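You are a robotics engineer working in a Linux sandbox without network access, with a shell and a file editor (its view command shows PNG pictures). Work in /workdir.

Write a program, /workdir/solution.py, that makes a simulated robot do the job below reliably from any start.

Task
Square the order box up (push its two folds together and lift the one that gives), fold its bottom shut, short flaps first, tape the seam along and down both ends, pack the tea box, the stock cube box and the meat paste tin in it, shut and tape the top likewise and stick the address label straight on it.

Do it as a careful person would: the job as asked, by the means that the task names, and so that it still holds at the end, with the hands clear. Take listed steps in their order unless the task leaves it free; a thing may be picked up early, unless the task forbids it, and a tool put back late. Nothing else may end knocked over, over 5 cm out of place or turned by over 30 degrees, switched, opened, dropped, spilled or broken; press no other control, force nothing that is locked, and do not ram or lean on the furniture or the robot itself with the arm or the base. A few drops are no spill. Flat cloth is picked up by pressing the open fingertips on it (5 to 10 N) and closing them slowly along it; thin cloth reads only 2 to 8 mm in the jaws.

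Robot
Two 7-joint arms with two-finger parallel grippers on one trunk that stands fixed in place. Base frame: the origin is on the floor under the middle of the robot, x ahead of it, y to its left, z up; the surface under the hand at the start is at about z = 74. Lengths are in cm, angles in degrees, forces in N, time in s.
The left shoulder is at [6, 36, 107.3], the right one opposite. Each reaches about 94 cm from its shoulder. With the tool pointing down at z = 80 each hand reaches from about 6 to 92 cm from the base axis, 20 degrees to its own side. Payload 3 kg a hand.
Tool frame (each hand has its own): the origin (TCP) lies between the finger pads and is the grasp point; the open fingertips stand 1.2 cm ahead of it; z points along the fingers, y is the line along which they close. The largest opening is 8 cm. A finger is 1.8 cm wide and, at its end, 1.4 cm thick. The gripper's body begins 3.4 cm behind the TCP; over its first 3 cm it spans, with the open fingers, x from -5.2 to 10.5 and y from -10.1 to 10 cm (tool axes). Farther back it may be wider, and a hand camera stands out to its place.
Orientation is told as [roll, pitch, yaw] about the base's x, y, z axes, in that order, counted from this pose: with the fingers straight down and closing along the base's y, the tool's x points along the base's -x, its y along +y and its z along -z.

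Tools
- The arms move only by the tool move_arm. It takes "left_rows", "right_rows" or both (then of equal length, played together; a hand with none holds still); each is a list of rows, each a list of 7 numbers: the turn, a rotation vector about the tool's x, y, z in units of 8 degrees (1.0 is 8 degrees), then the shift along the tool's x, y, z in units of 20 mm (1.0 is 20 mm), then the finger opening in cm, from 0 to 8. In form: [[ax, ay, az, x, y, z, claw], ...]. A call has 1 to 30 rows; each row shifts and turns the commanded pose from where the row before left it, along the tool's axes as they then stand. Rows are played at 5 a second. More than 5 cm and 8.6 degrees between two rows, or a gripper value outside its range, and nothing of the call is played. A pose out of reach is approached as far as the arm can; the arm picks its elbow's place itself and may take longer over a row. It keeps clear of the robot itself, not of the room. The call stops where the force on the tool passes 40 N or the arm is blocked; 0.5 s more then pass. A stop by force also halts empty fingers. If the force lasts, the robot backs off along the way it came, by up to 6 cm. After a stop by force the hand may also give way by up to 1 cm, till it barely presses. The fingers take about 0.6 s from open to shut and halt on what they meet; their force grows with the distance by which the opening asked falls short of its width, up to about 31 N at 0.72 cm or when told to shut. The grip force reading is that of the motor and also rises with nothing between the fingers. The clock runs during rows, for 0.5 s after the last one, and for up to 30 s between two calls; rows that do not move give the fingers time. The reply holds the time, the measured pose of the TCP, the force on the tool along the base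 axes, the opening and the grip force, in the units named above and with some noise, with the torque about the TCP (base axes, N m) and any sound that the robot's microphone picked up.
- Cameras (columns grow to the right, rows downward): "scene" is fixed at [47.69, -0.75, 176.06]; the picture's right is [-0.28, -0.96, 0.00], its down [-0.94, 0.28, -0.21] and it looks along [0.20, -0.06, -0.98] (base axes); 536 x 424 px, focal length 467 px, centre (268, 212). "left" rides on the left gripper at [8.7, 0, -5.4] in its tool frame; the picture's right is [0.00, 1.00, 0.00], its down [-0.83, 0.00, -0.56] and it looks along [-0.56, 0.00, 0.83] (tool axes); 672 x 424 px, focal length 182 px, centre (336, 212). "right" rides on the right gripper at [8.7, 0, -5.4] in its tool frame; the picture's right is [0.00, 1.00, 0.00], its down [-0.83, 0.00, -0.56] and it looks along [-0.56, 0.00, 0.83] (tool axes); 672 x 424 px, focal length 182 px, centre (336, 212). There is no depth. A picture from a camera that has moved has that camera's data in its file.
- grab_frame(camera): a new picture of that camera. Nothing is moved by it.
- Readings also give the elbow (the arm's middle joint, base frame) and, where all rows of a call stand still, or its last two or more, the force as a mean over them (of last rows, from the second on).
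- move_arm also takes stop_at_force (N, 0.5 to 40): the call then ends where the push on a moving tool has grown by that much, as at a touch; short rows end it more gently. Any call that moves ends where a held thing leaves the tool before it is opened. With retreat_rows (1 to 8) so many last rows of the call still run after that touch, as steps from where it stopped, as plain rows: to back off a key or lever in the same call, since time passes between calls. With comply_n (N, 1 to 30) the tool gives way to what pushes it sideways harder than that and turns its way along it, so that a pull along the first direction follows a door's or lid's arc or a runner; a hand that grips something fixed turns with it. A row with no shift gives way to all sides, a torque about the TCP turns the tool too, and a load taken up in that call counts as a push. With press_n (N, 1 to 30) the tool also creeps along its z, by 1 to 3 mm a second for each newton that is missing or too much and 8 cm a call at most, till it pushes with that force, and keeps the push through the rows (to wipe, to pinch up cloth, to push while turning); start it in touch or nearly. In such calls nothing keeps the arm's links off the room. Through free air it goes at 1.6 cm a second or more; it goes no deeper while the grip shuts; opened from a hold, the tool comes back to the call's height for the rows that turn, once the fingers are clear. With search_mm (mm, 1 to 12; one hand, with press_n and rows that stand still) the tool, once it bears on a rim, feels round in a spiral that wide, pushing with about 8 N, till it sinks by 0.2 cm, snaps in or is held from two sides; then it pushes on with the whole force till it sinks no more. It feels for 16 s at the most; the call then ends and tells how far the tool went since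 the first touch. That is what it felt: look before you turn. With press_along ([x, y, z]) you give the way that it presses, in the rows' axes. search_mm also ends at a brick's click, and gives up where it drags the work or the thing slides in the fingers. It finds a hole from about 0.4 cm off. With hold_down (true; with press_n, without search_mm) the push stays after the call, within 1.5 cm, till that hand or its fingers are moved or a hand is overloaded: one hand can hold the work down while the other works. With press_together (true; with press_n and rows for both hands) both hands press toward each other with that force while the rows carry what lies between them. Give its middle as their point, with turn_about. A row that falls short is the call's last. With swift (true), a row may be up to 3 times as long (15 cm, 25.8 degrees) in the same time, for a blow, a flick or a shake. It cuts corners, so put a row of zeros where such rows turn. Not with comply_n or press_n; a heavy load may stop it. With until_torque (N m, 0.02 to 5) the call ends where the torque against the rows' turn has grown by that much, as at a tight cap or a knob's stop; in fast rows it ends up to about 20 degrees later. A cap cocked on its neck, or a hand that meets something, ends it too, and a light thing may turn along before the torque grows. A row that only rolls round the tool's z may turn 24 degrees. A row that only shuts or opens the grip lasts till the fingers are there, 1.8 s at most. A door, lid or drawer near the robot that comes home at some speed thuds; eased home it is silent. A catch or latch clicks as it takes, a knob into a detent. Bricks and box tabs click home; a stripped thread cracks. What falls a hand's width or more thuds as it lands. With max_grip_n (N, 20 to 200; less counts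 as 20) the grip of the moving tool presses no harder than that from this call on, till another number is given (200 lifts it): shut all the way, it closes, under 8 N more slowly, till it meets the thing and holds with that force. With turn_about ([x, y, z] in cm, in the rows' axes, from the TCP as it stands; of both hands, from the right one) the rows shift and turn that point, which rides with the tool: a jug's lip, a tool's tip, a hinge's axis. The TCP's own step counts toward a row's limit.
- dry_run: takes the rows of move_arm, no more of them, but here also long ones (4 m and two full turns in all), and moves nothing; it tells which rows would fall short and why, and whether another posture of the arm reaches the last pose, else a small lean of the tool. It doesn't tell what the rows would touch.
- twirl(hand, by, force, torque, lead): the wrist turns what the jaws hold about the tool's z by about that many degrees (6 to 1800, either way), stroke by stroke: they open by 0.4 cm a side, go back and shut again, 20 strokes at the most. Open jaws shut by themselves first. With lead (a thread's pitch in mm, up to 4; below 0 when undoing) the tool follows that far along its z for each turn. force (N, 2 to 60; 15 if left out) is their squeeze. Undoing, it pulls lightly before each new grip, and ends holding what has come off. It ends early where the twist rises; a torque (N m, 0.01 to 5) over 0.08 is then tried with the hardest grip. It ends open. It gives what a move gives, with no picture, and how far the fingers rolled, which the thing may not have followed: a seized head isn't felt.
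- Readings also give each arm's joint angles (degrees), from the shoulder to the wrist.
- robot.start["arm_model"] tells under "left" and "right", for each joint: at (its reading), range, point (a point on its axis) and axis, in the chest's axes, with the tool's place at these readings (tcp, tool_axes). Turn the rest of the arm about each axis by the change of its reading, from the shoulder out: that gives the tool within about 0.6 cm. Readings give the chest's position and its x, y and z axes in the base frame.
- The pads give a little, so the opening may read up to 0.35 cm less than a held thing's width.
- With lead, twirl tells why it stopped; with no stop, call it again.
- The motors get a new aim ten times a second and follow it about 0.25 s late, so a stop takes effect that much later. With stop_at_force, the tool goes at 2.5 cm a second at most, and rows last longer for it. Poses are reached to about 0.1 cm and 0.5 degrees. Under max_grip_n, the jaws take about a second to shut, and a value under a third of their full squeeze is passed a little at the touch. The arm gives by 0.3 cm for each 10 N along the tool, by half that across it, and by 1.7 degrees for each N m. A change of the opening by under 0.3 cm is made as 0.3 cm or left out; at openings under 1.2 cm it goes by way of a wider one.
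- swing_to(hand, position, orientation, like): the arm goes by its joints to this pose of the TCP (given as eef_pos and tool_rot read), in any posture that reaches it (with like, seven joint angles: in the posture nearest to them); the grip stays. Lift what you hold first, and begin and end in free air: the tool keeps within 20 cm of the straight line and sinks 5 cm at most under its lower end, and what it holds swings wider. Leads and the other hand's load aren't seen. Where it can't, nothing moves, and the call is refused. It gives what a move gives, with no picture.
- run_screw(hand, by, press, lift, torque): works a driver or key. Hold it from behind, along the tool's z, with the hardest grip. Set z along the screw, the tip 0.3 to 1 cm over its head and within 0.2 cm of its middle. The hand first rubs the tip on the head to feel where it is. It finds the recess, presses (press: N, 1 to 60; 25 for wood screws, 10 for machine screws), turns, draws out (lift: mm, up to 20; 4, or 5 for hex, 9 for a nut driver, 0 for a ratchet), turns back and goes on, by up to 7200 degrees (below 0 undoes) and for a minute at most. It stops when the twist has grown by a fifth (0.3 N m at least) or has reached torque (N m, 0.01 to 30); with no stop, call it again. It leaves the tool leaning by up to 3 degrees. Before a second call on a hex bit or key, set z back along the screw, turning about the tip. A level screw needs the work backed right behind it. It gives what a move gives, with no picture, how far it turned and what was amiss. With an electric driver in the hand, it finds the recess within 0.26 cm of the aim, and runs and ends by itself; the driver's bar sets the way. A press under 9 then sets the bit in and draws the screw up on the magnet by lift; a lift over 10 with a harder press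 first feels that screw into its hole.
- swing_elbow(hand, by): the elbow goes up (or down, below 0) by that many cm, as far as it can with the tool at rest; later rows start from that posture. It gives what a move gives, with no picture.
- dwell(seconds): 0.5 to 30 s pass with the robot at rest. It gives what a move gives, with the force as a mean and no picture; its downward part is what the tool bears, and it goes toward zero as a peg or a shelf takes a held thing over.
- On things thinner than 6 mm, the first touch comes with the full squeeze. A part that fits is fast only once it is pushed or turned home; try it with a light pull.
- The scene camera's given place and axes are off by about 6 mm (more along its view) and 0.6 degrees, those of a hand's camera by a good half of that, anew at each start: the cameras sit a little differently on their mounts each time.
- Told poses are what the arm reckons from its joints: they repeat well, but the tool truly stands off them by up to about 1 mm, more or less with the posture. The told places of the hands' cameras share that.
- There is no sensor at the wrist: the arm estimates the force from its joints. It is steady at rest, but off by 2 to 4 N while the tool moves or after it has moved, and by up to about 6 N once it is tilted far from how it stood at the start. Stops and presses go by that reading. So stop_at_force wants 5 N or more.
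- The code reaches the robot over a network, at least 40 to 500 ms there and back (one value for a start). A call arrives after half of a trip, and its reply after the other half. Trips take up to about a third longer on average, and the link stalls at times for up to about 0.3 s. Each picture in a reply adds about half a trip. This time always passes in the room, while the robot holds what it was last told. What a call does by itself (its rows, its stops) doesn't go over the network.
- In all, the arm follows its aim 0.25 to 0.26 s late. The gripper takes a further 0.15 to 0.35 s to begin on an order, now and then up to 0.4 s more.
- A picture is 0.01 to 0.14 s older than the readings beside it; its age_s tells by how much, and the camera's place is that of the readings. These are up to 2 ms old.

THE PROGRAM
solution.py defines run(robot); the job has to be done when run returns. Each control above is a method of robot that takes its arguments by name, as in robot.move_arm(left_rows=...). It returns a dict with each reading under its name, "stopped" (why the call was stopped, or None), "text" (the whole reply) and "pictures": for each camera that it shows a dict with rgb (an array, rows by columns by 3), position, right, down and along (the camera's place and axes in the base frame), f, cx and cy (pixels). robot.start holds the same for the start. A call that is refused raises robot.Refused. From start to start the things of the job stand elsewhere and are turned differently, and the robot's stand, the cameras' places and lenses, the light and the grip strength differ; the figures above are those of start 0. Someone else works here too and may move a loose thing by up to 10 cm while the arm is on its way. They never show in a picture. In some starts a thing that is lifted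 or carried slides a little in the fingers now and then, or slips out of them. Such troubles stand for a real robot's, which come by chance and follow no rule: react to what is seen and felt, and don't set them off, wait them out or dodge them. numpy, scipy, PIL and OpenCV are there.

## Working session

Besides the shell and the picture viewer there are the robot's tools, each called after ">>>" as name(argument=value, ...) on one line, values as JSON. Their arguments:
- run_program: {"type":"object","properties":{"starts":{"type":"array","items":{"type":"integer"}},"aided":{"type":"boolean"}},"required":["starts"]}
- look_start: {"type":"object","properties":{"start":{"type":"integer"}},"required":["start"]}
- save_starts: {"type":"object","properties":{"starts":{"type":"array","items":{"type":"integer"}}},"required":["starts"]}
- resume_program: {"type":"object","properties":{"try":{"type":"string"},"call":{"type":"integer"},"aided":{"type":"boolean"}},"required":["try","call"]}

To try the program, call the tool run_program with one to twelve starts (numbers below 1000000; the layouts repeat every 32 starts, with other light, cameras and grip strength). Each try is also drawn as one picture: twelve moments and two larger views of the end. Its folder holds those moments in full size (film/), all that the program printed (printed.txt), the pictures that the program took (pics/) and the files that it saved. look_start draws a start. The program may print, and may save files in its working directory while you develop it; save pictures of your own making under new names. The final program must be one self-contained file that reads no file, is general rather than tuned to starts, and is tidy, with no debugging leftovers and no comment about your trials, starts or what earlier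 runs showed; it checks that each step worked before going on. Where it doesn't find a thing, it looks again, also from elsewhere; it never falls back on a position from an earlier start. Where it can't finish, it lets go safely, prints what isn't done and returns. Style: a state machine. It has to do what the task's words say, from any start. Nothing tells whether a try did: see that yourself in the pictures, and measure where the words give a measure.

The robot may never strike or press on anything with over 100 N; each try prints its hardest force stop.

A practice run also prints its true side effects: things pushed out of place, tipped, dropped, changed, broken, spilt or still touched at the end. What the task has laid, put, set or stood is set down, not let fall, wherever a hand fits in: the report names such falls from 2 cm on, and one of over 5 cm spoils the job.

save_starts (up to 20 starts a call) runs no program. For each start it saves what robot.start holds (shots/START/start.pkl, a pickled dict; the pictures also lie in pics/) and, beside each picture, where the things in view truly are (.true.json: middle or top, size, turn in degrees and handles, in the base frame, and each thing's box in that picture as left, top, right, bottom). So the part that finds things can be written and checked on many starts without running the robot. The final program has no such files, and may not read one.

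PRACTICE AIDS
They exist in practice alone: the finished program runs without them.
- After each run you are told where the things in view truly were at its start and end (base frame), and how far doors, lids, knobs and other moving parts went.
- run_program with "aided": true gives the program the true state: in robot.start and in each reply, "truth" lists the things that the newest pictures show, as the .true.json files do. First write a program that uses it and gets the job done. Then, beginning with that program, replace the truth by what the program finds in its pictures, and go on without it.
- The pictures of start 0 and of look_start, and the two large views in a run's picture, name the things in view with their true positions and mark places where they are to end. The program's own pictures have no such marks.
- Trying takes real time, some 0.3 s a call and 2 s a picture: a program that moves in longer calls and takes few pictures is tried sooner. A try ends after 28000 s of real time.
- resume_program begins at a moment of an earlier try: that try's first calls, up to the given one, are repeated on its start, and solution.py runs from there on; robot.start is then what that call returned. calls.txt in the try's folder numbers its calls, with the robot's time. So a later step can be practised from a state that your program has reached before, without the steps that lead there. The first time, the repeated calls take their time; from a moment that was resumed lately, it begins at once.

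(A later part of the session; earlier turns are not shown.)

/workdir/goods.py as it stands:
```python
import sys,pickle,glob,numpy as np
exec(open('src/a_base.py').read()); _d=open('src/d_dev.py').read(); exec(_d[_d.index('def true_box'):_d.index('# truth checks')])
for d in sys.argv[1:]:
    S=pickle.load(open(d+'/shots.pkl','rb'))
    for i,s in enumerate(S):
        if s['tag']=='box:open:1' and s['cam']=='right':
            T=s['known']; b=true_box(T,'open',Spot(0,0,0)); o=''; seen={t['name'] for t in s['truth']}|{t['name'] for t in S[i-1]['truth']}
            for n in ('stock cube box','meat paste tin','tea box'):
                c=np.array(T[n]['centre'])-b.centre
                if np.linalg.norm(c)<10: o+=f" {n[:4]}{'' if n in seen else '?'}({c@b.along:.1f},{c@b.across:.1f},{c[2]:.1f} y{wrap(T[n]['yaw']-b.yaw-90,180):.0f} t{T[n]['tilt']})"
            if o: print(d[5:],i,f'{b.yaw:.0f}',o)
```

>>> run_program(starts=[0,1,3,4,6,7,8,16], aided=true)

```text
start 0: the program ran to its end; ended at 729 s after 402 calls; force stops 0; side effects: none; picture: runs/067_start0/film.png
truly, at the start (base frame, cm): order box middle [66.7, -2.1, 74.2], turned -97.0 degrees; tea box middle [49.4, 14.7, 76.0], turned -91.0 degrees; order box inside top [62.3, -1.6, 82.8], turned -97.0 degrees; stock cube box middle [72.5, -39.1, 75.4], turned 44.0 degrees; meat paste tin middle [61.5, -39.3, 75.9], turned 168.0 degrees; address label middle [55.6, 28.2, 81.5], turned -74.0 degrees; label feeder middle [58.1, 28.9, 77.7], turned -74.0 degrees; order box left bottom flap middle [58.2, 2.5, 74.9], turned to 0.0 degrees (shut 90.0, open 0.0); order box back bottom flap middle [55.2, -17.8, 75.2], turned to 0.0 degrees (shut 90.0, open 0.0); order box back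 wall middle [64.5, -19.0, 75.2], turned to 178.0 degrees (shut 90.0, open 0.0); order box left wall middle [67.1, 1.3, 74.9], turned to 2.0 degrees (shut 90.0, open 0.0); order box front bottom flap middle [57.4, -0.9, 74.2], turned to 0.0 degrees (shut 90.0, open 0.0); order box back top flap middle [73.8, -20.2, 75.2], turned to 0.0 degrees (shut 90.0, open 0.0); order box left top flap middle [76.0, 0.2, 74.9], turned to 0.0 degrees (shut 90.0, open 0.0); order box front top flap middle [76.0, -3.4, 74.2], turned to 0.0 degrees (shut 90.0, open 0.0)
truly, at the end (base frame, cm): order box middle [60.9, -16.8, 79.2], turned 167.0 degrees; address label middle [64.3, -3.8, 84.5], turned -104.0 degrees; order box front top flap middle [61.8, -12.6, 84.3], turned to 90.2 degrees (shut 90.0, open 0.0); order box right top flap middle [54.9, -6.3, 83.7], turned to 92.5 degrees (shut 90.0, open 0.0); order box back top flap middle [63.2, -4.0, 84.3], turned to 90.3 degrees (shut 90.0, open 0.0); order box right wall middle [50.7, -5.5, 79.2], turned to 87.7 degrees (shut 90.0, open 0.0); label feeder middle [58.1, 28.9, 77.7], turned -74.0 degrees; order box back wall middle [64.2, 0.2, 79.2], turned to 92.3 degrees (shut 90.0, open 0.0); order box left top flap middle [70.2, -10.2, 83.6], turned to 93.7 degrees (shut 90.0, open 0.0)
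truly, parts that move: order box left bottom flap turns from 90 (shut) to 0 (open) degrees: 0 at the start, 0 to 154.2 on the way, 89.7 at the end; order box back bottom flap turns from 90 (shut) to 0 (open) degrees: 0 at the start, -0.5 to 90.3 on the way, 90 at the end; order box back wall turns from 90 (shut) to 0 (open) degrees: 178 at the start, 47.3 to 178 on the way, 92.3 at the end; order box left wall turns from 90 (shut) to 0 (open) degrees: 2 at the start, 2 to 132.7 on the way, 87.7 at the end; order box front bottom flap turns from 90 (shut) to 0 (open) degrees: 0 at the start, -0.6 to 90.3 on the way, 90 at the end; order box back top flap turns from 90 (shut) to 0 (open) degrees: 0 at the start, -0.3 to 90.3 on the way, 90.3 at the end; order box left top flap turns from 90 (shut) to 0 (open) degrees: 0 at the start, 0 to 162.5 on the way, 93.7 at the end; order box front top flap turns from 90 (shut) to 0 (open) degrees: 0 at the start, -0.7 to 90.4 on the way, 90.2 at the end
The order is packed, taped and labelled.

start 1: the program ran to its end; ended at 718 s after 429 calls; force stops 0; side effects: none; picture: runs/067_start1/film.png
truly, at the start (base frame, cm): order box middle [73.4, 3.7, 74.2], turned -93.0 degrees; tea box middle [72.0, 21.3, 76.0], turned -172.0 degrees; order box inside top [68.9, 3.9, 82.8], turned -93.0 degrees; stock cube box middle [82.9, -30.7, 75.4], turned -84.0 degrees; meat paste tin middle [61.4, -29.2, 75.9], turned -83.0 degrees; address label middle [67.2, 33.9, 81.5], turned -52.0 degrees; order box back bottom flap middle [63.0, -12.7, 75.2], turned to 0.0 degrees (shut 90.0, open 0.0); label feeder middle [69.2, 35.5, 77.7], turned -52.0 degrees; order box back wall middle [72.4, -13.3,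 75.2], turned to 178.0 degrees (shut 90.0, open 0.0); order box left bottom flap middle [64.6, 7.7, 74.9], turned to 0.0 degrees (shut 90.0, open 0.0); order box left wall middle [73.6, 7.2, 74.9], turned to 2.0 degrees (shut 90.0, open 0.0); order box front bottom flap middle [64.0, 4.2, 74.2], turned to 0.0 degrees (shut 90.0, open 0.0); order box back top flap middle [81.8, -13.8, 75.2], turned to 0.0 degrees (shut 90.0, open 0.0); order box left top flap middle [82.6, 6.7, 74.9], turned to 0.0 degrees (shut 90.0, open 0.0); order box front top flap middle [82.8, 3.1, 74.2], turned to 0.0 degrees (shut 90.0, open 0.0); red tape gun middle [84.7, -45.1, 76.9], turned 4.0 degrees
truly, at the end (base frame, cm): order box middle [59.8, -18.9, 79.2], turned 167.0 degrees; tea box middle [63.0, -13.5, 76.6], turned 77.0 degrees; address label middle [67.2, 33.9, 81.5], turned -52.0 degrees; order box front top flap middle [60.0, -18.3, 88.6], turned to 8.6 degrees (shut 90.0, open 0.0); order box back top flap middle [63.3, -2.0, 88.6], turned to 0.7 degrees (shut 90.0, open 0.0); order box right top flap middle [53.8, -8.6, 84.6], turned to 80.8 degrees (shut 90.0, open 0.0); order box left top flap middle [69.3, -12.2, 83.3], turned to 98.5 degrees (shut 90.0, open 0.0); order box back wall middle [63.3, -1.9, 79.2], turned to 91.2 degrees (shut 90.0, open 0.0); order box right wall middle [49.7, -7.8, 79.2], turned to 88.8 degrees (shut 90.0, open 0.0); order box left bottom flap middle [69.2, -12.2, 74.5], turned to 89.7 degrees (shut 90.0, open 0.0); order box leaflet middle [103.2, 1.1, 87.3], turned -85.0 degrees; label feeder middle [69.2, 35.5, 77.7], turned -52.0 degrees; red tape gun middle [84.7, -45.2, 76.9], turned 4.0 degrees
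truly, parts that move: order box back bottom flap turns from 90 (shut) to 0 (open) degrees: 0 at the start, -0.9 to 90.3 on the way, 90 at the end; order box back wall turns from 90 (shut) to 0 (open) degrees: 178 at the start, 47.2 to 178 on the way, 91.2 at the end; order box left bottom flap turns from 90 (shut) to 0 (open) degrees: 0 at the start, 0 to 154.2 on the way, 89.7 at the end; order box left wall turns from 90 (shut) to 0 (open) degrees: 2 at the start, 2 to 132.8 on the way, 88.8 at the end; order box front bottom flap turns from 90 (shut) to 0 (open) degrees: 0 at the start, -0.9 to 90.3 on the way, 90 at the end; order box back top flap turns from 90 (shut) to 0 (open) degrees: 0 at the start, -1 to 7.8 on the way, 0.7 at the end; order box left top flap turns from 90 (shut) to 0 (open) degrees: 0 at the start, -0.8 to 172 on the way, 98.5 at the end; order box front top flap turns from 90 (shut) to 0 (open) degrees: 0 at the start, -1.9 to 21.6 on the way, 8.6 at the end
pack: stopped in row 8 (left hand): the held thing left the tool; the commanded pose is now the measured one
fold_long_flaps: the long flaps jammed on the short ones
fold_short_flaps: the box is not as expected (short flaps shut)
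fold_long_flaps: the long flaps jammed on the short ones
fold_short_flaps: the box is not as expected (short flaps shut)
fold_long_flaps: the long flaps jammed on the short ones
fold_short_flaps: the box is not as expected (short flaps shut)
fold_long_flaps: the long flaps jammed on the short ones
fold_short_flaps: the box is not as expected (short flaps shut)
fold_long_flaps: the long flaps jammed on the short ones
fold_short_flaps: the box is not as expected (short flaps shut)
fold_long_flaps: the long flaps jammed on the short ones
fold_short_flaps: the box is not as expected (short flaps shut)
fold_long_flaps: the long flaps jammed on the short ones
Not done: fold the top shut, tape the top, stick the label on

start 3: the program ran to its end; ended at 1070 s after 528 calls; force stops 0; side effects: none; picture: runs/067_start3/film.png
truly, at the start (base frame, cm): tea box middle [54.5, 20.3, 76.0], turned 1.0 degrees; order box inside top [54.2, -5.7, 82.8], turned -84.0 degrees; stock cube box middle [69.7, -36.7, 75.4], turned 3.0 degrees; meat paste tin middle [54.3, -42.4, 75.9], turned 104.0 degrees; address label middle [81.0, 15.6, 81.5], turned -84.0 degrees; order box back bottom flap middle [51.2, -23.1, 75.2], turned to 0.0 degrees (shut 90.0, open 0.0); order box back wall middle [60.6, -22.1, 75.2], turned to 178.0 degrees (shut 90.0, open 0.0); order box left bottom flap middle [49.3, -2.7, 74.9], turned to 0.0 degrees (shut 90.0, open 0.0); order box left wall middle [58.2, -1.7, 74.9], turned to 2.0 degrees (shut 90.0, open 0.0); order box front bottom flap middle [49.3, -6.3, 74.2], turned to 0.0 degrees (shut 90.0, open 0.0); order box back top flap middle [69.9, -21.0, 75.2], turned to 0.0 degrees (shut 90.0, open 0.0); order box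 left top flap middle [67.2, -0.7, 74.9], turned to 0.0 degrees (shut 90.0, open 0.0); order box front top flap middle [68.0, -4.1, 74.2], turned to 0.0 degrees (shut 90.0, open 0.0); label feeder middle [83.6, 15.9, 77.7], turned -84.0 degrees; red tape gun middle [66.1, -59.2, 76.9], turned -5.0 degrees
truly, at the end (base frame, cm): order box middle [59.9, -20.4, 79.2], turned 168.0 degrees; tea box middle [62.5, -15.3, 76.6], turned -102.0 degrees; meat paste tin middle [63.6, -7.7, 76.4], turned 159.0 degrees; address label middle [81.0, 15.6, 81.5], turned -84.0 degrees; order box back top flap middle [63.3, -3.3, 88.6], turned to 0.3 degrees (shut 90.0, open 0.0); order box front top flap middle [60.1, -19.4, 88.5], turned to 13.7 degrees (shut 90.0, open 0.0); order box right top flap middle [53.9, -10.1, 84.4], turned to 83.5 degrees (shut 90.0, open 0.0); order box left top flap middle [69.4, -13.6, 82.8], turned to 105.3 degrees (shut 90.0, open 0.0); order box back wall middle [63.3, -3.3, 79.2], turned to 91.1 degrees (shut 90.0, open 0.0); order box right wall middle [49.7, -9.2, 79.2], turned to 88.9 degrees (shut 90.0, open 0.0); order box back bottom flap middle [62.4, -7.5, 74.2], turned to 90.0 degrees (shut 90.0, open 0.0); order box left bottom flap middle [69.3, -13.6, 74.5], turned to 89.7 degrees (shut 90.0, open 0.0); label feeder middle [83.6, 15.9, 77.7], turned -84.0 degrees; order box leaflet middle [96.0, -16.9, 87.3], turned -76.0 degrees
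truly, parts that move: order box back bottom flap turns from 90 (shut) to 0 (open) degrees: 0 at the start, 0 to 90.4 on the way, 90 at the end; order box back wall turns from 90 (shut) to 0 (open) degrees: 178 at the start, 47.6 to 178 on the way, 91.1 at the end; order box left bottom flap turns from 90 (shut) to 0 (open) degrees: 0 at the start, 0 to 160.7 on the way, 89.7 at the end; order box left wall turns from 90 (shut) to 0 (open) degrees: 2 at the start, 2 to 132.4 on the way, 88.9 at the end; order box front bottom flap turns from 90 (shut) to 0 (open) degrees: 0 at the start, -0.1 to 90.4 on the way, 90 at the end; order box back top flap turns from 90 (shut) to 0 (open) degrees: 0 at the start, -0.1 to 11.3 on the way, 0.3 at the end; order box left top flap turns from 90 (shut) to 0 (open) degrees: 0 at the start, 0 to 172 on the way, 105.3 at the end; order box front top flap turns from 90 (shut) to 0 (open) degrees: 0 at the start, -0.6 to 31 on the way, 13.7 at the end
pack: stopped in row 7 (right hand): the held thing left the tool; the commanded pose is now the measured one
fold_long_flaps: the long flaps jammed on the short ones
fold_long_flaps: the long flaps jammed on the short ones
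fold_short_flaps: the short flaps jammed
fold_long_flaps: the long flaps jammed on the short ones
fold_long_flaps: the long flaps jammed on the short ones
fold_long_flaps: the long flaps jammed on the short ones
fold_long_flaps: the long flaps jammed on the short ones
Not done: fold the top shut, tape the top, stick the label on

start 4: the program ran to its end; ended at 907 s after 401 calls; force stops 0; side effects: none; picture: runs/067_start4/film.png
truly, at the start (base frame, cm): order box middle [60.1, -8.7, 74.2], turned -77.0 degrees; tea box middle [53.5, 12.3, 76.0], turned -19.0 degrees; order box inside top [55.7, -9.7, 82.8], turned -77.0 degrees; stock cube box middle [68.8, -40.1, 75.4], turned 12.0 degrees; meat paste tin middle [49.6, -42.1, 75.9], turned -101.0 degrees; address label middle [73.6, 16.8, 81.5], turned -88.0 degrees; label feeder middle [76.2, 16.9, 77.7], turned -88.0 degrees; order box back bottom flap middle [54.7, -27.3, 75.2], turned to 0.0 degrees (shut 90.0, open 0.0); order box left top flap middle [68.1, -3.3, 74.9], turned to 0.0 degrees (shut 90.0, open 0.0); order box back wall middle [63.8, -25.3, 75.2], turned to 178.0 degrees (shut 90.0, open 0.0); order box left wall middle [59.3, -5.2, 74.9], turned to 2.0 degrees (shut 90.0, open 0.0); order box front bottom flap middle [50.9, -10.7, 74.2], turned to 0.0 degrees (shut 90.0, open 0.0); order box front top flap middle [69.3, -6.6, 74.2], turned to 0.0 degrees (shut 90.0, open 0.0); order box left bottom flap middle [50.6, -7.2, 74.9], turned to 0.0 degrees (shut 90.0, open 0.0); order box back top flap middle [73.0, -23.2, 75.2], turned to 0.0 degrees (shut 90.0, open 0.0); red tape gun middle [64.8, -57.7, 76.9], turned -5.0 degrees
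truly, at the end (base frame, cm): order box middle [59.8, -22.2, 79.2], turned 171.0 degrees; address label middle [62.4, -9.2, 84.5], turned -99.0 degrees; order box back top flap middle [61.2, -9.3, 84.3], turned to 90.3 degrees (shut 90.0, open 0.0); order box front top flap middle [60.5, -18.0, 84.3], turned to 90.2 degrees (shut 90.0, open 0.0); order box right top flap middle [53.1, -12.3, 83.7], turned to 93.1 degrees (shut 90.0, open 0.0); order box back wall middle [61.9, -5.0, 79.2], turned to 92.2 degrees (shut 90.0, open 0.0); order box right wall middle [48.8, -11.7, 79.2], turned to 87.8 degrees (shut 90.0, open 0.0)
truly, parts that move: order box back bottom flap turns from 90 (shut) to 0 (open) degrees: 0 at the start, 0 to 90.4 on the way, 90 at the end; order box left top flap turns from 90 (shut) to 0 (open) degrees: 0 at the start, 0 to 160.6 on the way, 94.8 at the end; order box back wall turns from 90 (shut) to 0 (open) degrees: 178 at the start, 47.3 to 178 on the way, 92.2 at the end; order box left wall turns from 90 (shut) to 0 (open) degrees: 2 at the start, 2 to 132.7 on the way, 87.8 at the end; order box front bottom flap turns from 90 (shut) to 0 (open) degrees: 0 at the start, -0.1 to 90.4 on the way, 90 at the end; order box front top flap turns from 90 (shut) to 0 (open) degrees: 0 at the start, -0.9 to 90.4 on the way, 90.2 at the end; order box left bottom flap turns from 90 (shut) to 0 (open) degrees: 0 at the start, 0 to 166 on the way, 89.7 at the end; order box back top flap turns from 90 (shut) to 0 (open) degrees: 0 at the start, 0 to 90.4 on the way, 90.3 at the end
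The order is packed, taped and labelled.

start 6: the program ran to its end; ended at 1018 s after 588 calls; force stops 0; side effects: none; picture: runs/067_start6/film.png
truly, at the start (base frame, cm): tea box middle [52.8, 44.2, 76.0], turned -25.0 degrees; order box inside top [59.4, 9.5, 82.8], turned -94.0 degrees; stock cube box middle [62.1, -28.2, 75.4], turned 156.0 degrees; meat paste tin middle [53.3, -22.1, 75.9], turned -85.0 degrees; address label middle [72.5, 41.3, 81.5], turned -117.0 degrees; order box back top flap middle [71.9, -8.4, 75.2], turned to 0.0 degrees (shut 90.0, open 0.0); order box back wall middle [62.6, -7.7, 75.2], turned to 178.0 degrees (shut 90.0, open 0.0); order box right top flap middle [71.3, -11.9, 74.5], turned to -0.0 degrees (shut 90.0, open 0.0); order box right wall middle [62.3, -11.3, 74.5], turned to 2.0 degrees (shut 90.0, open 0.0); order box back bottom flap middle [53.2, -7.0, 75.2], turned to 0.0 degrees (shut 90.0, open 0.0); order box right bottom flap middle [53.3, -10.6, 74.5], turned to -0.0 degrees (shut 90.0, open 0.0); order box left bottom flap middle [55.1, 13.4, 74.9], turned to 0.0 degrees (shut 90.0, open 0.0); order box leaflet middle [94.9, -5.9, 87.3], turned -84.0 degrees; order box left wall middle [64.1, 12.7, 74.9], turned to 2.0 degrees (shut 90.0, open 0.0); order box front bottom flap middle [54.5, 9.9, 74.2], turned to 0.0 degrees (shut 90.0, open 0.0); label feeder middle [74.8, 40.1, 77.7], turned -117.0 degrees
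truly, at the end (base frame, cm): order box middle [59.5, -17.6, 79.2], turned 168.0 degrees; tea box middle [62.1, -12.7, 76.6], turned -102.0 degrees; meat paste tin middle [63.3, -5.1, 76.4], turned -52.0 degrees; address label middle [72.5, 41.3, 81.5], turned -117.0 degrees; order box front top flap middle [59.7, -16.6, 88.5], turned to 14.4 degrees (shut 90.0, open 0.0); order box back top flap middle [62.8, -0.6, 88.6], turned to 0.5 degrees (shut 90.0, open 0.0); order box right top flap middle [53.5, -7.4, 84.4], turned to 83.5 degrees (shut 90.0, open 0.0); order box left top flap middle [69.0, -10.9, 82.8], turned to 105.3 degrees (shut 90.0, open 0.0); order box back wall middle [62.8, -0.6, 79.2], turned to 91.4 degrees (shut 90.0, open 0.0); order box left wall middle [73.1, -11.7, 79.2], turned to 88.6 degrees (shut 90.0, open 0.0); order box right wall middle [49.2, -6.5, 79.2], turned to 88.6 degrees (shut 90.0, open 0.0); order box left bottom flap middle [68.8, -10.9, 74.5], turned to 89.7 degrees (shut 90.0, open 0.0); order box leaflet middle [94.9, -5.9, 87.3], turned -84.0 degrees; red tape gun middle [72.6, -43.4, 76.9], turned 4.0 degrees
truly, parts that move: order box back top flap turns from 90 (shut) to 0 (open) degrees: 0 at the start, -0.4 to 10.5 on the way, 0.5 at the end; order box back wall turns from 90 (shut) to 0 (open) degrees: 178 at the start, 47.7 to 178 on the way, 91.4 at the end; order box right top flap turns from 90 (shut) to 0 (open) degrees: -0 at the start, -0 to 137.6 on the way, 83.5 at the end; order box right wall turns from 90 (shut) to 0 (open) degrees: 2 at the start, 2 to 132.3 on the way, 88.6 at the end; order box back bottom flap turns from 90 (shut) to 0 (open) degrees: 0 at the start, -1.5 to 90.4 on the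 way, 90 at the end; order box right bottom flap turns from 90 (shut) to 0 (open) degrees: -0 at the start, -0 to 166.2 on the way, 89.7 at the end; order box left bottom flap turns from 90 (shut) to 0 (open) degrees: 0 at the start, 0 to 157.8 on the way, 89.7 at the end; order box left wall turns from 90 (shut) to 0 (open) degrees: 2 at the start, 2 to 132.3 on the way, 88.6 at the end
tape: the tape did not take on the far end
fold_long_flaps: the long flaps jammed on the short ones
fold_long_flaps: the long flaps jammed on the short ones
fold_long_flaps: the long flaps jammed on the short ones
fold_long_flaps: the long flaps jammed on the short ones
fold_long_flaps: the long flaps jammed on the short ones
fold_long_flaps: the long flaps jammed on the short ones
fold_long_flaps: the long flaps jammed on the short ones
Not done: fold the top shut, tape the top, stick the label on

start 7: the program ran to its end; ended at 348 s after 198 calls; force stops 0; side effects: none; picture: runs/067_start7/film.png
truly, at the start (base frame, cm): tea box middle [72.1, 8.7, 76.0], turned -6.0 degrees; order box inside top [65.7, -9.7, 82.8], turned -83.0 degrees; stock cube box middle [66.3, -42.8, 75.4], turned 24.0 degrees; meat paste tin middle [55.2, -36.8, 75.9], turned -89.0 degrees; address label middle [86.1, 17.7, 81.5], turned -82.0 degrees; order box back bottom flap middle [63.0, -27.2, 75.2], turned to 0.0 degrees (shut 90.0, open 0.0); order box left bottom flap middle [60.8, -6.8, 74.9], turned to 0.0 degrees (shut 90.0, open 0.0); order box front bottom flap middle [60.9, -10.3, 74.2], turned to 0.0 degrees (shut 90.0, open 0.0); order box left wall middle [69.7, -5.6, 74.9], turned to 2.0 degrees (shut 90.0, open 0.0); order box back wall middle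 [72.4, -26.0, 75.2], turned to 178.0 degrees (shut 90.0, open 0.0); order box left top flap middle [78.6, -4.5, 74.9], turned to 0.0 degrees (shut 90.0, open 0.0)
truly, at the end (base frame, cm): order box middle [59.6, -22.0, 87.6], turned -13.0 degrees; tea box middle [72.2, 8.8, 76.0], turned -4.0 degrees; stock cube box middle [66.3, -42.8, 75.4], turned 24.0 degrees; meat paste tin middle [55.2, -36.8, 75.9], turned -89.0 degrees; address label middle [86.1, 17.7, 81.5], turned -82.0 degrees; order box front bottom flap middle [60.3, -19.0, 95.7], turned to 45.4 degrees (shut 90.0, open 0.0); order box back bottom flap middle [63.3, -8.2, 95.7], turned to 45.5 degrees (shut 90.0, open 0.0); order box left bottom flap middle [54.1, -12.0, 92.1], turned to 92.5 degrees (shut 90.0, open 0.0); order box left wall middle [49.9, -10.9, 87.6], turned to 87.7 degrees (shut 90.0, open 0.0); order box back wall middle [64.0, -5.2, 87.6], turned to 92.3 degrees (shut 90.0, open 0.0); order box right bottom flap middle [69.6, -15.1, 91.7], turned to 98.9 degrees (shut 90.0, open 0.0); order box left top flap middle [49.9, -10.9, 78.7], turned to 0.0 degrees (shut 90.0, open 0.0); order box front top flap middle [59.6, -21.9, 78.3], turned to 0.6 degrees (shut 90.0, open 0.0); order box right wall middle [73.7, -16.2, 87.6], turned to 87.7 degrees (shut 90.0, open 0.0)
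truly, parts that move: order box back bottom flap turns from 90 (shut) to 0 (open) degrees: 0 at the start, 0 to 90.2 on the way, 45.5 at the end; order box left bottom flap turns from 90 (shut) to 0 (open) degrees: 0 at the start, 0 to 155.5 on the way, 92.5 at the end; order box front bottom flap turns from 90 (shut) to 0 (open) degrees: 0 at the start, 0 to 90 on the way, 45.4 at the end; order box left wall turns from 90 (shut) to 0 (open) degrees: 2 at the start, 2 to 132 on the way, 87.7 at the end; order box back wall turns from 90 (shut) to 0 (open) degrees: 178 at the start, 48 to 178 on the way, 92.3 at the end; order box left top flap turns from 90 (shut) to 0 (open) degrees: 0 at the start, 0 to 0 on the way, 0 at the end; order box back top flap turns from 90 (shut) to 0 (open) degrees: 0 at the start, 0 to 0.6 on the way, 0.6 at the end; order box right bottom flap turns from 90 (shut) to 0 (open) degrees: -0 at the start, -0 to 169.2 on the way, 98.9 at the end
tape: the tape gun slipped from the jaws
tape: the hand came down on the tape gun
tape: the tape gun is not to be seen
tape: the tape gun is not to be seen
tape: the tape gun is not to be seen
tape: the tape gun is not to be seen
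tape: the tape gun is not to be seen
Not done: tape the bottom, pack the goods, fold the top shut, tape the top, stick the label on

start 8: the program ran to its end; ended at 171 s after 113 calls; force stops 0; side effects: none; picture: runs/067_start8/film.png
truly, at the start (base frame, cm): order box middle [73.5, -10.5, 74.2], turned -90.0 degrees; tea box middle [64.7, 9.7, 76.0], turned -168.0 degrees; order box inside top [69.0, -10.5, 82.8], turned -90.0 degrees; stock cube box middle [82.0, -43.8, 75.4], turned 167.0 degrees; meat paste tin middle [65.0, -44.1, 75.9], turned 93.0 degrees; address label middle [79.5, 18.0, 81.5], turned -90.0 degrees; order box right bottom flap middle [64.5, -31.0, 74.5], turned to -0.0 degrees (shut 90.0, open 0.0); order box back bottom flap middle [64.1, -27.5, 75.2], turned to 0.0 degrees (shut 90.0, open 0.0); label feeder middle [82.1, 18.0, 77.7], turned -90.0 degrees; order box right wall middle [73.5, -31.0, 74.5], turned to 2.0 degrees (shut 90.0, open 0.0); order box back wall middle [73.5, -27.5, 75.2], turned to 178.0 degrees (shut 90.0, open 0.0); order box left bottom flap middle [64.5, -7.0, 74.9], turned to 0.0 degrees (shut 90.0, open 0.0); order box left wall middle [73.5, -7.0, 74.9], turned to 2.0 degrees (shut 90.0, open 0.0); order box front bottom flap middle [64.1, -10.5, 74.2], turned to 0.0 degrees (shut 90.0, open 0.0); order box left top flap middle [82.5, -7.0, 74.9], turned to 0.0 degrees (shut 90.0, open 0.0); order box right top flap middle [82.5, -31.0, 74.5], turned to -0.0 degrees (shut 90.0, open 0.0)
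truly, at the end (base frame, cm): order box middle [73.5, -10.5, 74.2], turned -90.0 degrees; tea box middle [64.7, 9.7, 76.0], turned -168.0 degrees; order box inside top [69.0, -10.5, 82.8], turned -90.0 degrees; stock cube box middle [82.0, -43.8, 75.4], turned 167.0 degrees; meat paste tin middle [65.0, -44.1, 75.9], turned 93.0 degrees; address label middle [79.5, 18.0, 81.5], turned -90.0 degrees; order box left wall middle [73.5, -7.0, 74.9], turned to 2.0 degrees (shut 90.0, open 0.0); order box left bottom flap middle [64.5, -7.0, 74.9], turned to 0.0 degrees (shut 90.0, open 0.0); order box left top flap middle [82.5, -7.0, 74.9], turned to 0.0 degrees (shut 90.0, open 0.0); order box front bottom flap middle [64.1, -10.5, 74.2], turned to 0.0 degrees (shut 90.0, open 0.0); order box front top flap middle [82.9, -10.5, 74.2], turned to 0.0 degrees (shut 90.0, open 0.0); order box right wall middle [73.5, -31.0, 74.5], turned to 2.0 degrees (shut 90.0, open 0.0); label feeder middle [82.1, 18.0, 77.7], turned -90.0 degrees; order box back wall middle [73.5, -27.5, 75.2], turned to 178.0 degrees (shut 90.0, open 0.0); order box right top flap middle [82.5, -31.0, 74.5], turned to -0.0 degrees (shut 90.0, open 0.0); order box right bottom flap middle [64.5, -31.0, 74.5], turned to -0.0 degrees (shut 90.0, open 0.0)
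truly, parts that move: order box right bottom flap turns from 90 (shut) to 0 (open) degrees: -0 at the start, -0 to -0 on the way, -0 at the end; order box back bottom flap turns from 90 (shut) to 0 (open) degrees: 0 at the start, 0 to 0 on the way, 0 at the end; order box right wall turns from 90 (shut) to 0 (open) degrees: 2 at the start, 2 to 2 on the way, 2 at the end; order box back wall turns from 90 (shut) to 0 (open) degrees: 178 at the start, 178 to 178 on the way, 178 at the end; order box left bottom flap turns from 90 (shut) to 0 (open) degrees: 0 at the start, 0 to 0 on the way, 0 at the end; order box left wall turns from 90 (shut) to 0 (open) degrees: 2 at the start, 2 to 2 on the way, 2 at the end; order box front bottom flap turns from 90 (shut) to 0 (open) degrees: 0 at the start, 0 to 0 on the way, 0 at the end; order box left top flap turns from 90 (shut) to 0 (open) degrees: 0 at the start, 0 to 0 on the way, 0 at the end
square: an arm did not reach its place
square: the fingers met something on their way to the folds
square: an arm did not reach its place
square: an arm did not reach its place
square: the fingers met something on their way to the folds
square: the fingers met something on their way to the folds
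square: the fingers met something on their way to the folds
Not done: square the box up, fold the bottom shut, tape the bottom, pack the goods, fold the top shut, tape the top, stick the label on

start 16: the program ran to its end; ended at 572 s after 324 calls; force stops 1, the hardest at 43 N; side effects: none; picture: runs/067_start16/film.png
truly, at the start (base frame, cm): order box middle [70.5, -13.4, 74.2], turned -75.0 degrees; tea box middle [56.9, 13.1, 76.0], turned 18.0 degrees; order box inside top [66.2, -14.6, 82.8], turned -75.0 degrees; stock cube box middle [50.0, -26.9, 75.4], turned -180.0 degrees; meat paste tin middle [51.2, -36.1, 75.9], turned -25.0 degrees; address label middle [80.0, 16.4, 81.5], turned -90.0 degrees; order box back bottom flap middle [65.8, -32.3, 75.2], turned to 0.0 degrees (shut 90.0, open 0.0); order box back wall middle [74.8, -29.9, 75.2], turned to 178.0 degrees (shut 90.0, open 0.0); order box front bottom flap middle [61.4, -15.8, 74.2], turned to 0.0 degrees (shut 90.0, open 0.0); order box left bottom flap middle [60.9, -12.3, 74.9], turned to 0.0 degrees (shut 90.0, open 0.0); order box back top flap middle [83.9, -27.5, 75.2], turned to 0.0 degrees (shut 90.0, open 0.0); order box left wall middle [69.6, -10.0, 74.9], turned to 2.0 degrees (shut 90.0, open 0.0); red tape gun middle [71.7, -57.3, 76.9], turned -2.0 degrees; order box front top flap middle [79.6, -11.1, 74.2], turned to 0.0 degrees (shut 90.0, open 0.0); order box left top flap middle [78.3, -7.8, 74.9], turned to 0.0 degrees (shut 90.0, open 0.0); label feeder middle [82.6, 16.4, 77.7], turned -90.0 degrees
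truly, at the end (base frame, cm): order box middle [67.0, -17.7, 79.2], turned -167.0 degrees; tea box middle [56.9, 13.1, 76.0], turned 18.0 degrees; stock cube box middle [65.6, -30.9, 75.4], turned -180.0 degrees; meat paste tin middle [51.2, -36.1, 75.9], turned -25.0 degrees; address label middle [80.0, 16.4, 81.5], turned -90.0 degrees; order box front top flap middle [67.0, -17.6, 88.6], turned to 1.4 degrees (shut 90.0, open 0.0); order box right top flap middle [52.9, -12.0, 88.2], turned to 0.0 degrees (shut 90.0, open 0.0); order box left top flap middle [76.6, -6.6, 88.2], turned to 0.4 degrees (shut 90.0, open 0.0); order box front bottom flap middle [66.0, -13.5, 74.2], turned to 90.1 degrees (shut 90.0, open 0.0); order box back top flap middle [62.6, -1.0, 88.6], turned to 0.7 degrees (shut 90.0, open 0.0); order box right wall middle [52.9, -12.0, 79.2], turned to 87.8 degrees (shut 90.0, open 0.0); order box left wall middle [76.7, -6.6, 79.2], turned to 87.8 degrees (shut 90.0, open 0.0); order box right bottom flap middle [57.1, -10.9, 74.6], turned to 91.1 degrees (shut 90.0, open 0.0); order box left bottom flap middle [72.5, -7.8, 74.6], turned to 90.0 degrees (shut 90.0, open 0.0); red tape gun middle [71.7, -57.5, 76.9], turned -2.0 degrees; order box back wall middle [62.6, -0.9, 79.2], turned to 92.2 degrees (shut 90.0, open 0.0)
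truly, parts that move: order box back bottom flap turns from 90 (shut) to 0 (open) degrees: 0 at the start, 0 to 90.4 on the way, 90.2 at the end; order box back wall turns from 90 (shut) to 0 (open) degrees: 178 at the start, 47.5 to 178 on the way, 92.2 at the end; order box front bottom flap turns from 90 (shut) to 0 (open) degrees: 0 at the start, -0.1 to 90.3 on the way, 90.1 at the end; order box left bottom flap turns from 90 (shut) to 0 (open) degrees: 0 at the start, -0.3 to 156.2 on the way, 90 at the end; order box back top flap turns from 90 (shut) to 0 (open) degrees: 0 at the start, 0 to 0.9 on the way, 0.7 at the end; order box left wall turns from 90 (shut) to 0 (open) degrees: 2 at the start, 2 to 132.5 on the way, 87.8 at the end; order box front top flap turns from 90 (shut) to 0 (open) degrees: 0 at the start, -0.2 to 1.9 on the way, 1.4 at the end; order box left top flap turns from 90 (shut) to 0 (open) degrees: 0 at the start, 0 to 0.4 on the way, 0.4 at the end
square: the blank jammed
tape: the tape did not take on the far end
pack: the hand came down on the stock cube box
pack: the hand came down on the stock cube box
pack: the hand came down on the stock cube box
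pack: the hand came down on the stock cube box
pack: the hand came down on the stock cube box
pack: the hand came down on the stock cube box
Not done: pack the goods, fold the top shut, tape the top, stick the label on
```

```bash
cd /workdir; python goods.py runs/067_start{0,1,3,4,6} | awk '{print}' | tail -40; for s in 0 1 3 4 6 7 8 16; do echo "--$s"; grep -n "SETBACK\|TAPE\|SLIP\|MOVED" runs/067_start$s/log.txt | cut -c1-170 | head -14; done
```

```text
067_start1 100 -13  stoc?(-0.1,-3.2,2.1 y23 t0) meat(1.5,5.3,2.5 y58 t4) tea (2.2,-2.7,2.6 y-1 t5)
067_start1 104 -13  stoc?(-0.1,-2.4,2.1 y23 t0) meat(1.6,5.3,2.5 y58 t4) tea (2.2,-2.7,2.6 y-1 t5)
067_start1 110 -12  stoc?(-0.1,-4.1,2.1 y22 t0) meat(1.5,5.2,2.5 y58 t4) tea (2.2,-2.7,2.6 y-1 t5)
067_start1 114 -13  stoc?(-0.2,-3.3,2.1 y23 t0) meat(1.5,5.3,2.5 y59 t4) tea (2.1,-2.7,2.6 y-1 t5)
067_start1 118 -13  stoc?(-0.2,-2.7,2.1 y23 t0) meat(1.5,5.2,2.5 y59 t4) tea (2.1,-2.7,2.6 y-1 t5)
067_start3 64 12  stoc(-3.7,0.0,2.1 y-0 t0)
067_start3 71 13  stoc(-3.8,-0.2,2.1 y-1 t0) meat(1.5,5.2,2.5 y84 t5)
067_start3 78 13  stoc(-4.3,-0.1,2.1 y-4 t0) meat(1.5,5.2,2.5 y84 t5) tea (2.2,-3.1,2.6 y0 t5)
067_start3 80 -37  stoc(-4.3,-0.2,2.1 y-4 t0) meat(1.4,5.1,2.5 y84 t5) tea (2.1,-3.0,2.6 y0 t5)
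067_start3 86 -12  stoc(-4.4,-0.2,2.1 y-5 t0) meat(1.6,5.3,2.5 y85 t5) tea (2.0,-2.8,2.6 y0 t5)
067_start3 88 -38  stoc(-4.5,-0.3,2.1 y-5 t0) meat(1.5,5.2,2.5 y85 t5) tea (1.9,-2.9,2.6 y1 t5)
067_start3 94 -12  stoc(-4.4,-0.3,2.1 y-5 t0) meat(1.5,5.3,2.4 y85 t4) tea (1.9,-2.9,2.6 y0 t5)
067_start3 96 -37  stoc(-4.4,-0.3,2.1 y-5 t0) meat(1.5,5.3,2.4 y85 t4) tea (1.9,-3.0,2.6 y0 t4)
067_start3 98 -37  stoc(-4.4,-0.3,2.1 y-5 t0) meat(1.5,5.3,2.4 y85 t4) tea (1.9,-3.0,2.6 y0 t4)
067_start3 104 -12  stoc(-4.5,-0.3,2.1 y-4 t0) meat(1.4,5.1,2.4 y84 t4) tea (1.7,-3.0,2.6 y1 t4)
067_start3 106 -37  stoc(-4.5,-0.4,2.1 y-5 t0) meat(1.3,4.8,2.4 y82 t4) tea (1.7,-3.1,2.6 y0 t4)
067_start3 112 -12  stoc(-4.5,-0.3,2.1 y-5 t0) meat(1.3,4.7,2.4 y82 t4) tea (1.8,-3.0,2.6 y-0 t4)
067_start3 114 -38  stoc(-4.6,-0.4,2.1 y-5 t0) meat(1.2,4.6,2.4 y82 t4) tea (1.7,-3.1,2.6 y-0 t4)
067_start3 120 -12  stoc(-4.6,-0.4,2.1 y-5 t0) meat(1.2,4.6,2.4 y82 t4) tea (1.7,-3.1,2.6 y0 t4)
067_start3 122 -38  stoc(-4.6,-0.6,2.1 y-5 t0) meat(1.1,4.4,2.4 y82 t4) tea (1.7,-3.3,2.6 y-0 t4)
067_start4 59 9  stoc(-3.4,-0.2,2.1 y1 t8)
067_start4 66 9  stoc(-3.5,-0.2,2.1 y1 t8) meat(1.5,4.9,2.5 y59 t5)
067_start4 73 9  stoc(-3.5,-0.2,2.1 y1 t8) meat(1.5,4.9,2.5 y59 t5) tea (2.2,-3.2,2.6 y2 t5)
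067_start4 75 -38  stoc(-3.4,-0.1,2.1 y1 t8) meat(1.6,4.9,2.5 y59 t5) tea (2.3,-3.2,2.6 y2 t5)
067_start6 66 21  stoc(-4.1,-0.1,2.1 y1 t0)
067_start6 73 21  stoc(-4.3,-0.4,2.1 y1 t0) meat(1.5,5.0,2.5 y55 t5)
067_start6 80 21  stoc(-4.8,-0.4,2.1 y1 t0) meat(1.4,5.0,2.5 y55 t5) tea (2.0,-3.2,2.6 y1 t5)
067_start6 82 -38  stoc(-4.8,-0.5,2.1 y1 t0) meat(1.4,5.0,2.5 y55 t5) tea (2.0,-3.2,2.6 y1 t5)
067_start6 88 -13  stoc(-4.8,-0.4,2.1 y0 t0) meat(1.5,5.3,2.5 y56 t5) tea (2.0,-2.9,2.6 y0 t5)
067_start6 90 -38  stoc(-4.8,-0.4,2.1 y-0 t0) meat(1.5,5.3,2.5 y55 t5) tea (1.9,-2.9,2.6 y-0 t5)
067_start6 96 -13  stoc(-4.9,-0.4,2.1 y0 t0) meat(1.5,5.3,2.5 y54 t4) tea (2.0,-2.9,2.6 y0 t5)
067_start6 98 -37  stoc(-4.9,-0.3,2.1 y0 t0) meat(1.5,5.2,2.5 y54 t4) tea (1.9,-3.0,2.6 y-1 t5)
067_start6 104 -13  stoc(-4.9,-0.5,2.1 y0 t0) meat(1.5,4.8,2.5 y52 t4) tea (1.9,-3.0,2.6 y0 t4)
067_start6 106 -37  stoc(-4.9,-0.6,2.1 y-1 t0) meat(1.5,4.6,2.5 y51 t4) tea (1.9,-3.1,2.6 y-1 t4)
067_start6 112 -13  stoc(-5.0,-0.5,2.1 y-0 t0) meat(1.5,4.6,2.4 y52 t4) tea (1.8,-3.1,2.6 y-0 t4)
067_start6 114 -38  stoc(-5.0,-0.6,2.1 y-0 t0) meat(1.4,4.5,2.4 y51 t4) tea (1.8,-3.1,2.6 y-0 t4)
067_start6 120 -13  stoc(-5.0,-0.5,2.1 y-0 t0) meat(1.3,4.6,2.4 y51 t4) tea (1.7,-3.2,2.6 y-0 t4)
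067_start6 122 -38  stoc(-4.9,-0.5,2.1 y-0 t0) meat(1.4,4.5,2.4 y51 t4) tea (1.7,-3.2,2.6 y-0 t4)
067_start6 128 -13  stoc(-5.0,-0.6,2.1 y-0 t0) meat(1.3,4.5,2.4 y51 t4) tea (1.7,-3.2,2.6 y-0 t4)
067_start6 130 -38  stoc(-5.1,-0.7,2.1 y-0 t0) meat(1.3,4.4,2.4 y51 t4) tea (1.7,-3.3,2.6 y-0 t4)
--0
107:   SLIP p42 ('[-0.2,0.0,-0.1]', np.float64(0.3)) [0.82] true [-0.2,0.0,-0.2] -0.1
148:   TAPE p47 True
293:   SLIP p86 ('[-0.1,0.0,0.0]', np.float64(0.4)) [0.8] true [-0.0,0.0,-0.0] -0.1
335:   TAPE p91 True
--1
105:   SLIP p42 ('[-0.1,0.0,0.0]', np.float64(0.4)) [0.8] true [-0.1,0.0,-0.0] 0.2
145:   TAPE p47 True
221:   things tea[1.0,0.0]err[-0.1,0.0,-0.1] MOVED 5.6 tape[0.98,0.99]err[0.1,-0.0,-0.0] label[0.87,0.74]err[0.1,0.5,89.9]
233:SETBACK stopped in row 8 (left hand): the held thing left the tool; the commanded pose is now the measured one
239:   things tea[1.0,0.0]err[-0.2,0.1,-0.2] MOVED 5.4 tape[0.98,0.99]err[0.1,-0.1,-0.0] label[0.85,0.75]err[0.0,0.5,89.9]
318:SETBACK the long flaps jammed on the short ones
326:SETBACK the box is not as expected (short flaps shut)
337:SETBACK the long flaps jammed on the short ones
345:SETBACK the box is not as expected (short flaps shut)
356:SETBACK the long flaps jammed on the short ones
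364:SETBACK the box is not as expected (short flaps shut)
385:SETBACK the long flaps jammed on the short ones
393:SETBACK the box is not as expected (short flaps shut)
404:SETBACK the long flaps jammed on the short ones
--3
105:   SLIP p42 ('[-0.2,0.0,0.2]', np.float64(-0.2)) [0.76] true [-0.0,0.0,0.1] -0.2
147:   TAPE p47 True
183:SETBACK stopped in row 7 (right hand): the held thing left the tool; the commanded pose is now the measured one
189:   things tea[1.0,0.89]err[-0.1,0.3,-0.1] stock[0.0,0.89]err[-0.2,0.1,-3.0] MOVED 2.5 meat[1.0,1.0]err[0.3,0.1,0.0] tape[0.95,1.0]err[-0.0,0.1,0.1] label[0.92,0.51]er
292:SETBACK the long flaps jammed on the short ones
339:SETBACK the long flaps jammed on the short ones
360:SETBACK the short flaps jammed
396:SETBACK the long flaps jammed on the short ones
442:SETBACK the long flaps jammed on the short ones
488:SETBACK the long flaps jammed on the short ones
535:SETBACK the long flaps jammed on the short ones
--4
104:   SLIP p42 ('[0.2,0.0,0.1]', np.float64(0.6)) [0.79] true [0.2,0.0,0.0] -0.2
145:   TAPE p47 True
291:   SLIP p86 ('[0.1,0.0,-0.0]', np.float64(0.6)) [0.77] true [0.1,0.0,-0.0] 0.2
334:   TAPE p91 True
--6
107:   SLIP p42 ('[-0.1,0.0,0.1]', np.float64(19.2)) [0.8] true [-0.2,0.0,0.0] 18.0
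128:SETBACK the tape did not take on the far end
149:   SLIP p49 ('[-0.3,0.0,0.3]', np.float64(19.4)) [0.8] true [-0.3,0.0,0.1] 18.2
192:   TAPE p54 False
319:SETBACK the long flaps jammed on the short ones
365:SETBACK the long flaps jammed on the short ones
411:SETBACK the long flaps jammed on the short ones
458:SETBACK the long flaps jammed on the short ones
504:SETBACK the long flaps jammed on the short ones
550:SETBACK the long flaps jammed on the short ones
596:SETBACK the long flaps jammed on the short ones
--7
103:SETBACK the tape gun slipped from the jaws
123:SETBACK the hand came down on the tape gun
134:SETBACK the tape gun is not to be seen
145:SETBACK the tape gun is not to be seen
156:SETBACK the tape gun is not to be seen
167:SETBACK the tape gun is not to be seen
178:SETBACK the tape gun is not to be seen
--8
29:SETBACK an arm did not reach its place
42:SETBACK the fingers met something on their way to the folds
53:SETBACK an arm did not reach its place
65:SETBACK an arm did not reach its place
77:SETBACK the fingers met something on their way to the folds
89:SETBACK the fingers met something on their way to the folds
102:SETBACK the fingers met something on their way to the folds
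--16
34:SETBACK the blank jammed
122:   SLIP p46 ('[-0.3,0.0,0.2]', np.float64(18.9)) [0.75] true [-0.3,0.0,-0.1] 17.7
143:SETBACK the tape did not take on the far end
164:   SLIP p53 ('[-0.3,0.0,0.2]', np.float64(18.6)) [0.78] true [-0.3,0.0,-0.0] 17.7
208:   TAPE p58 True
248:SETBACK the hand came down on the stock cube box
262:SETBACK the hand came down on the stock cube box
276:SETBACK the hand came down on the stock cube box
290:SETBACK the hand came down on the stock cube box
304:SETBACK the hand came down on the stock cube box
318:SETBACK the hand came down on the stock cube box
```

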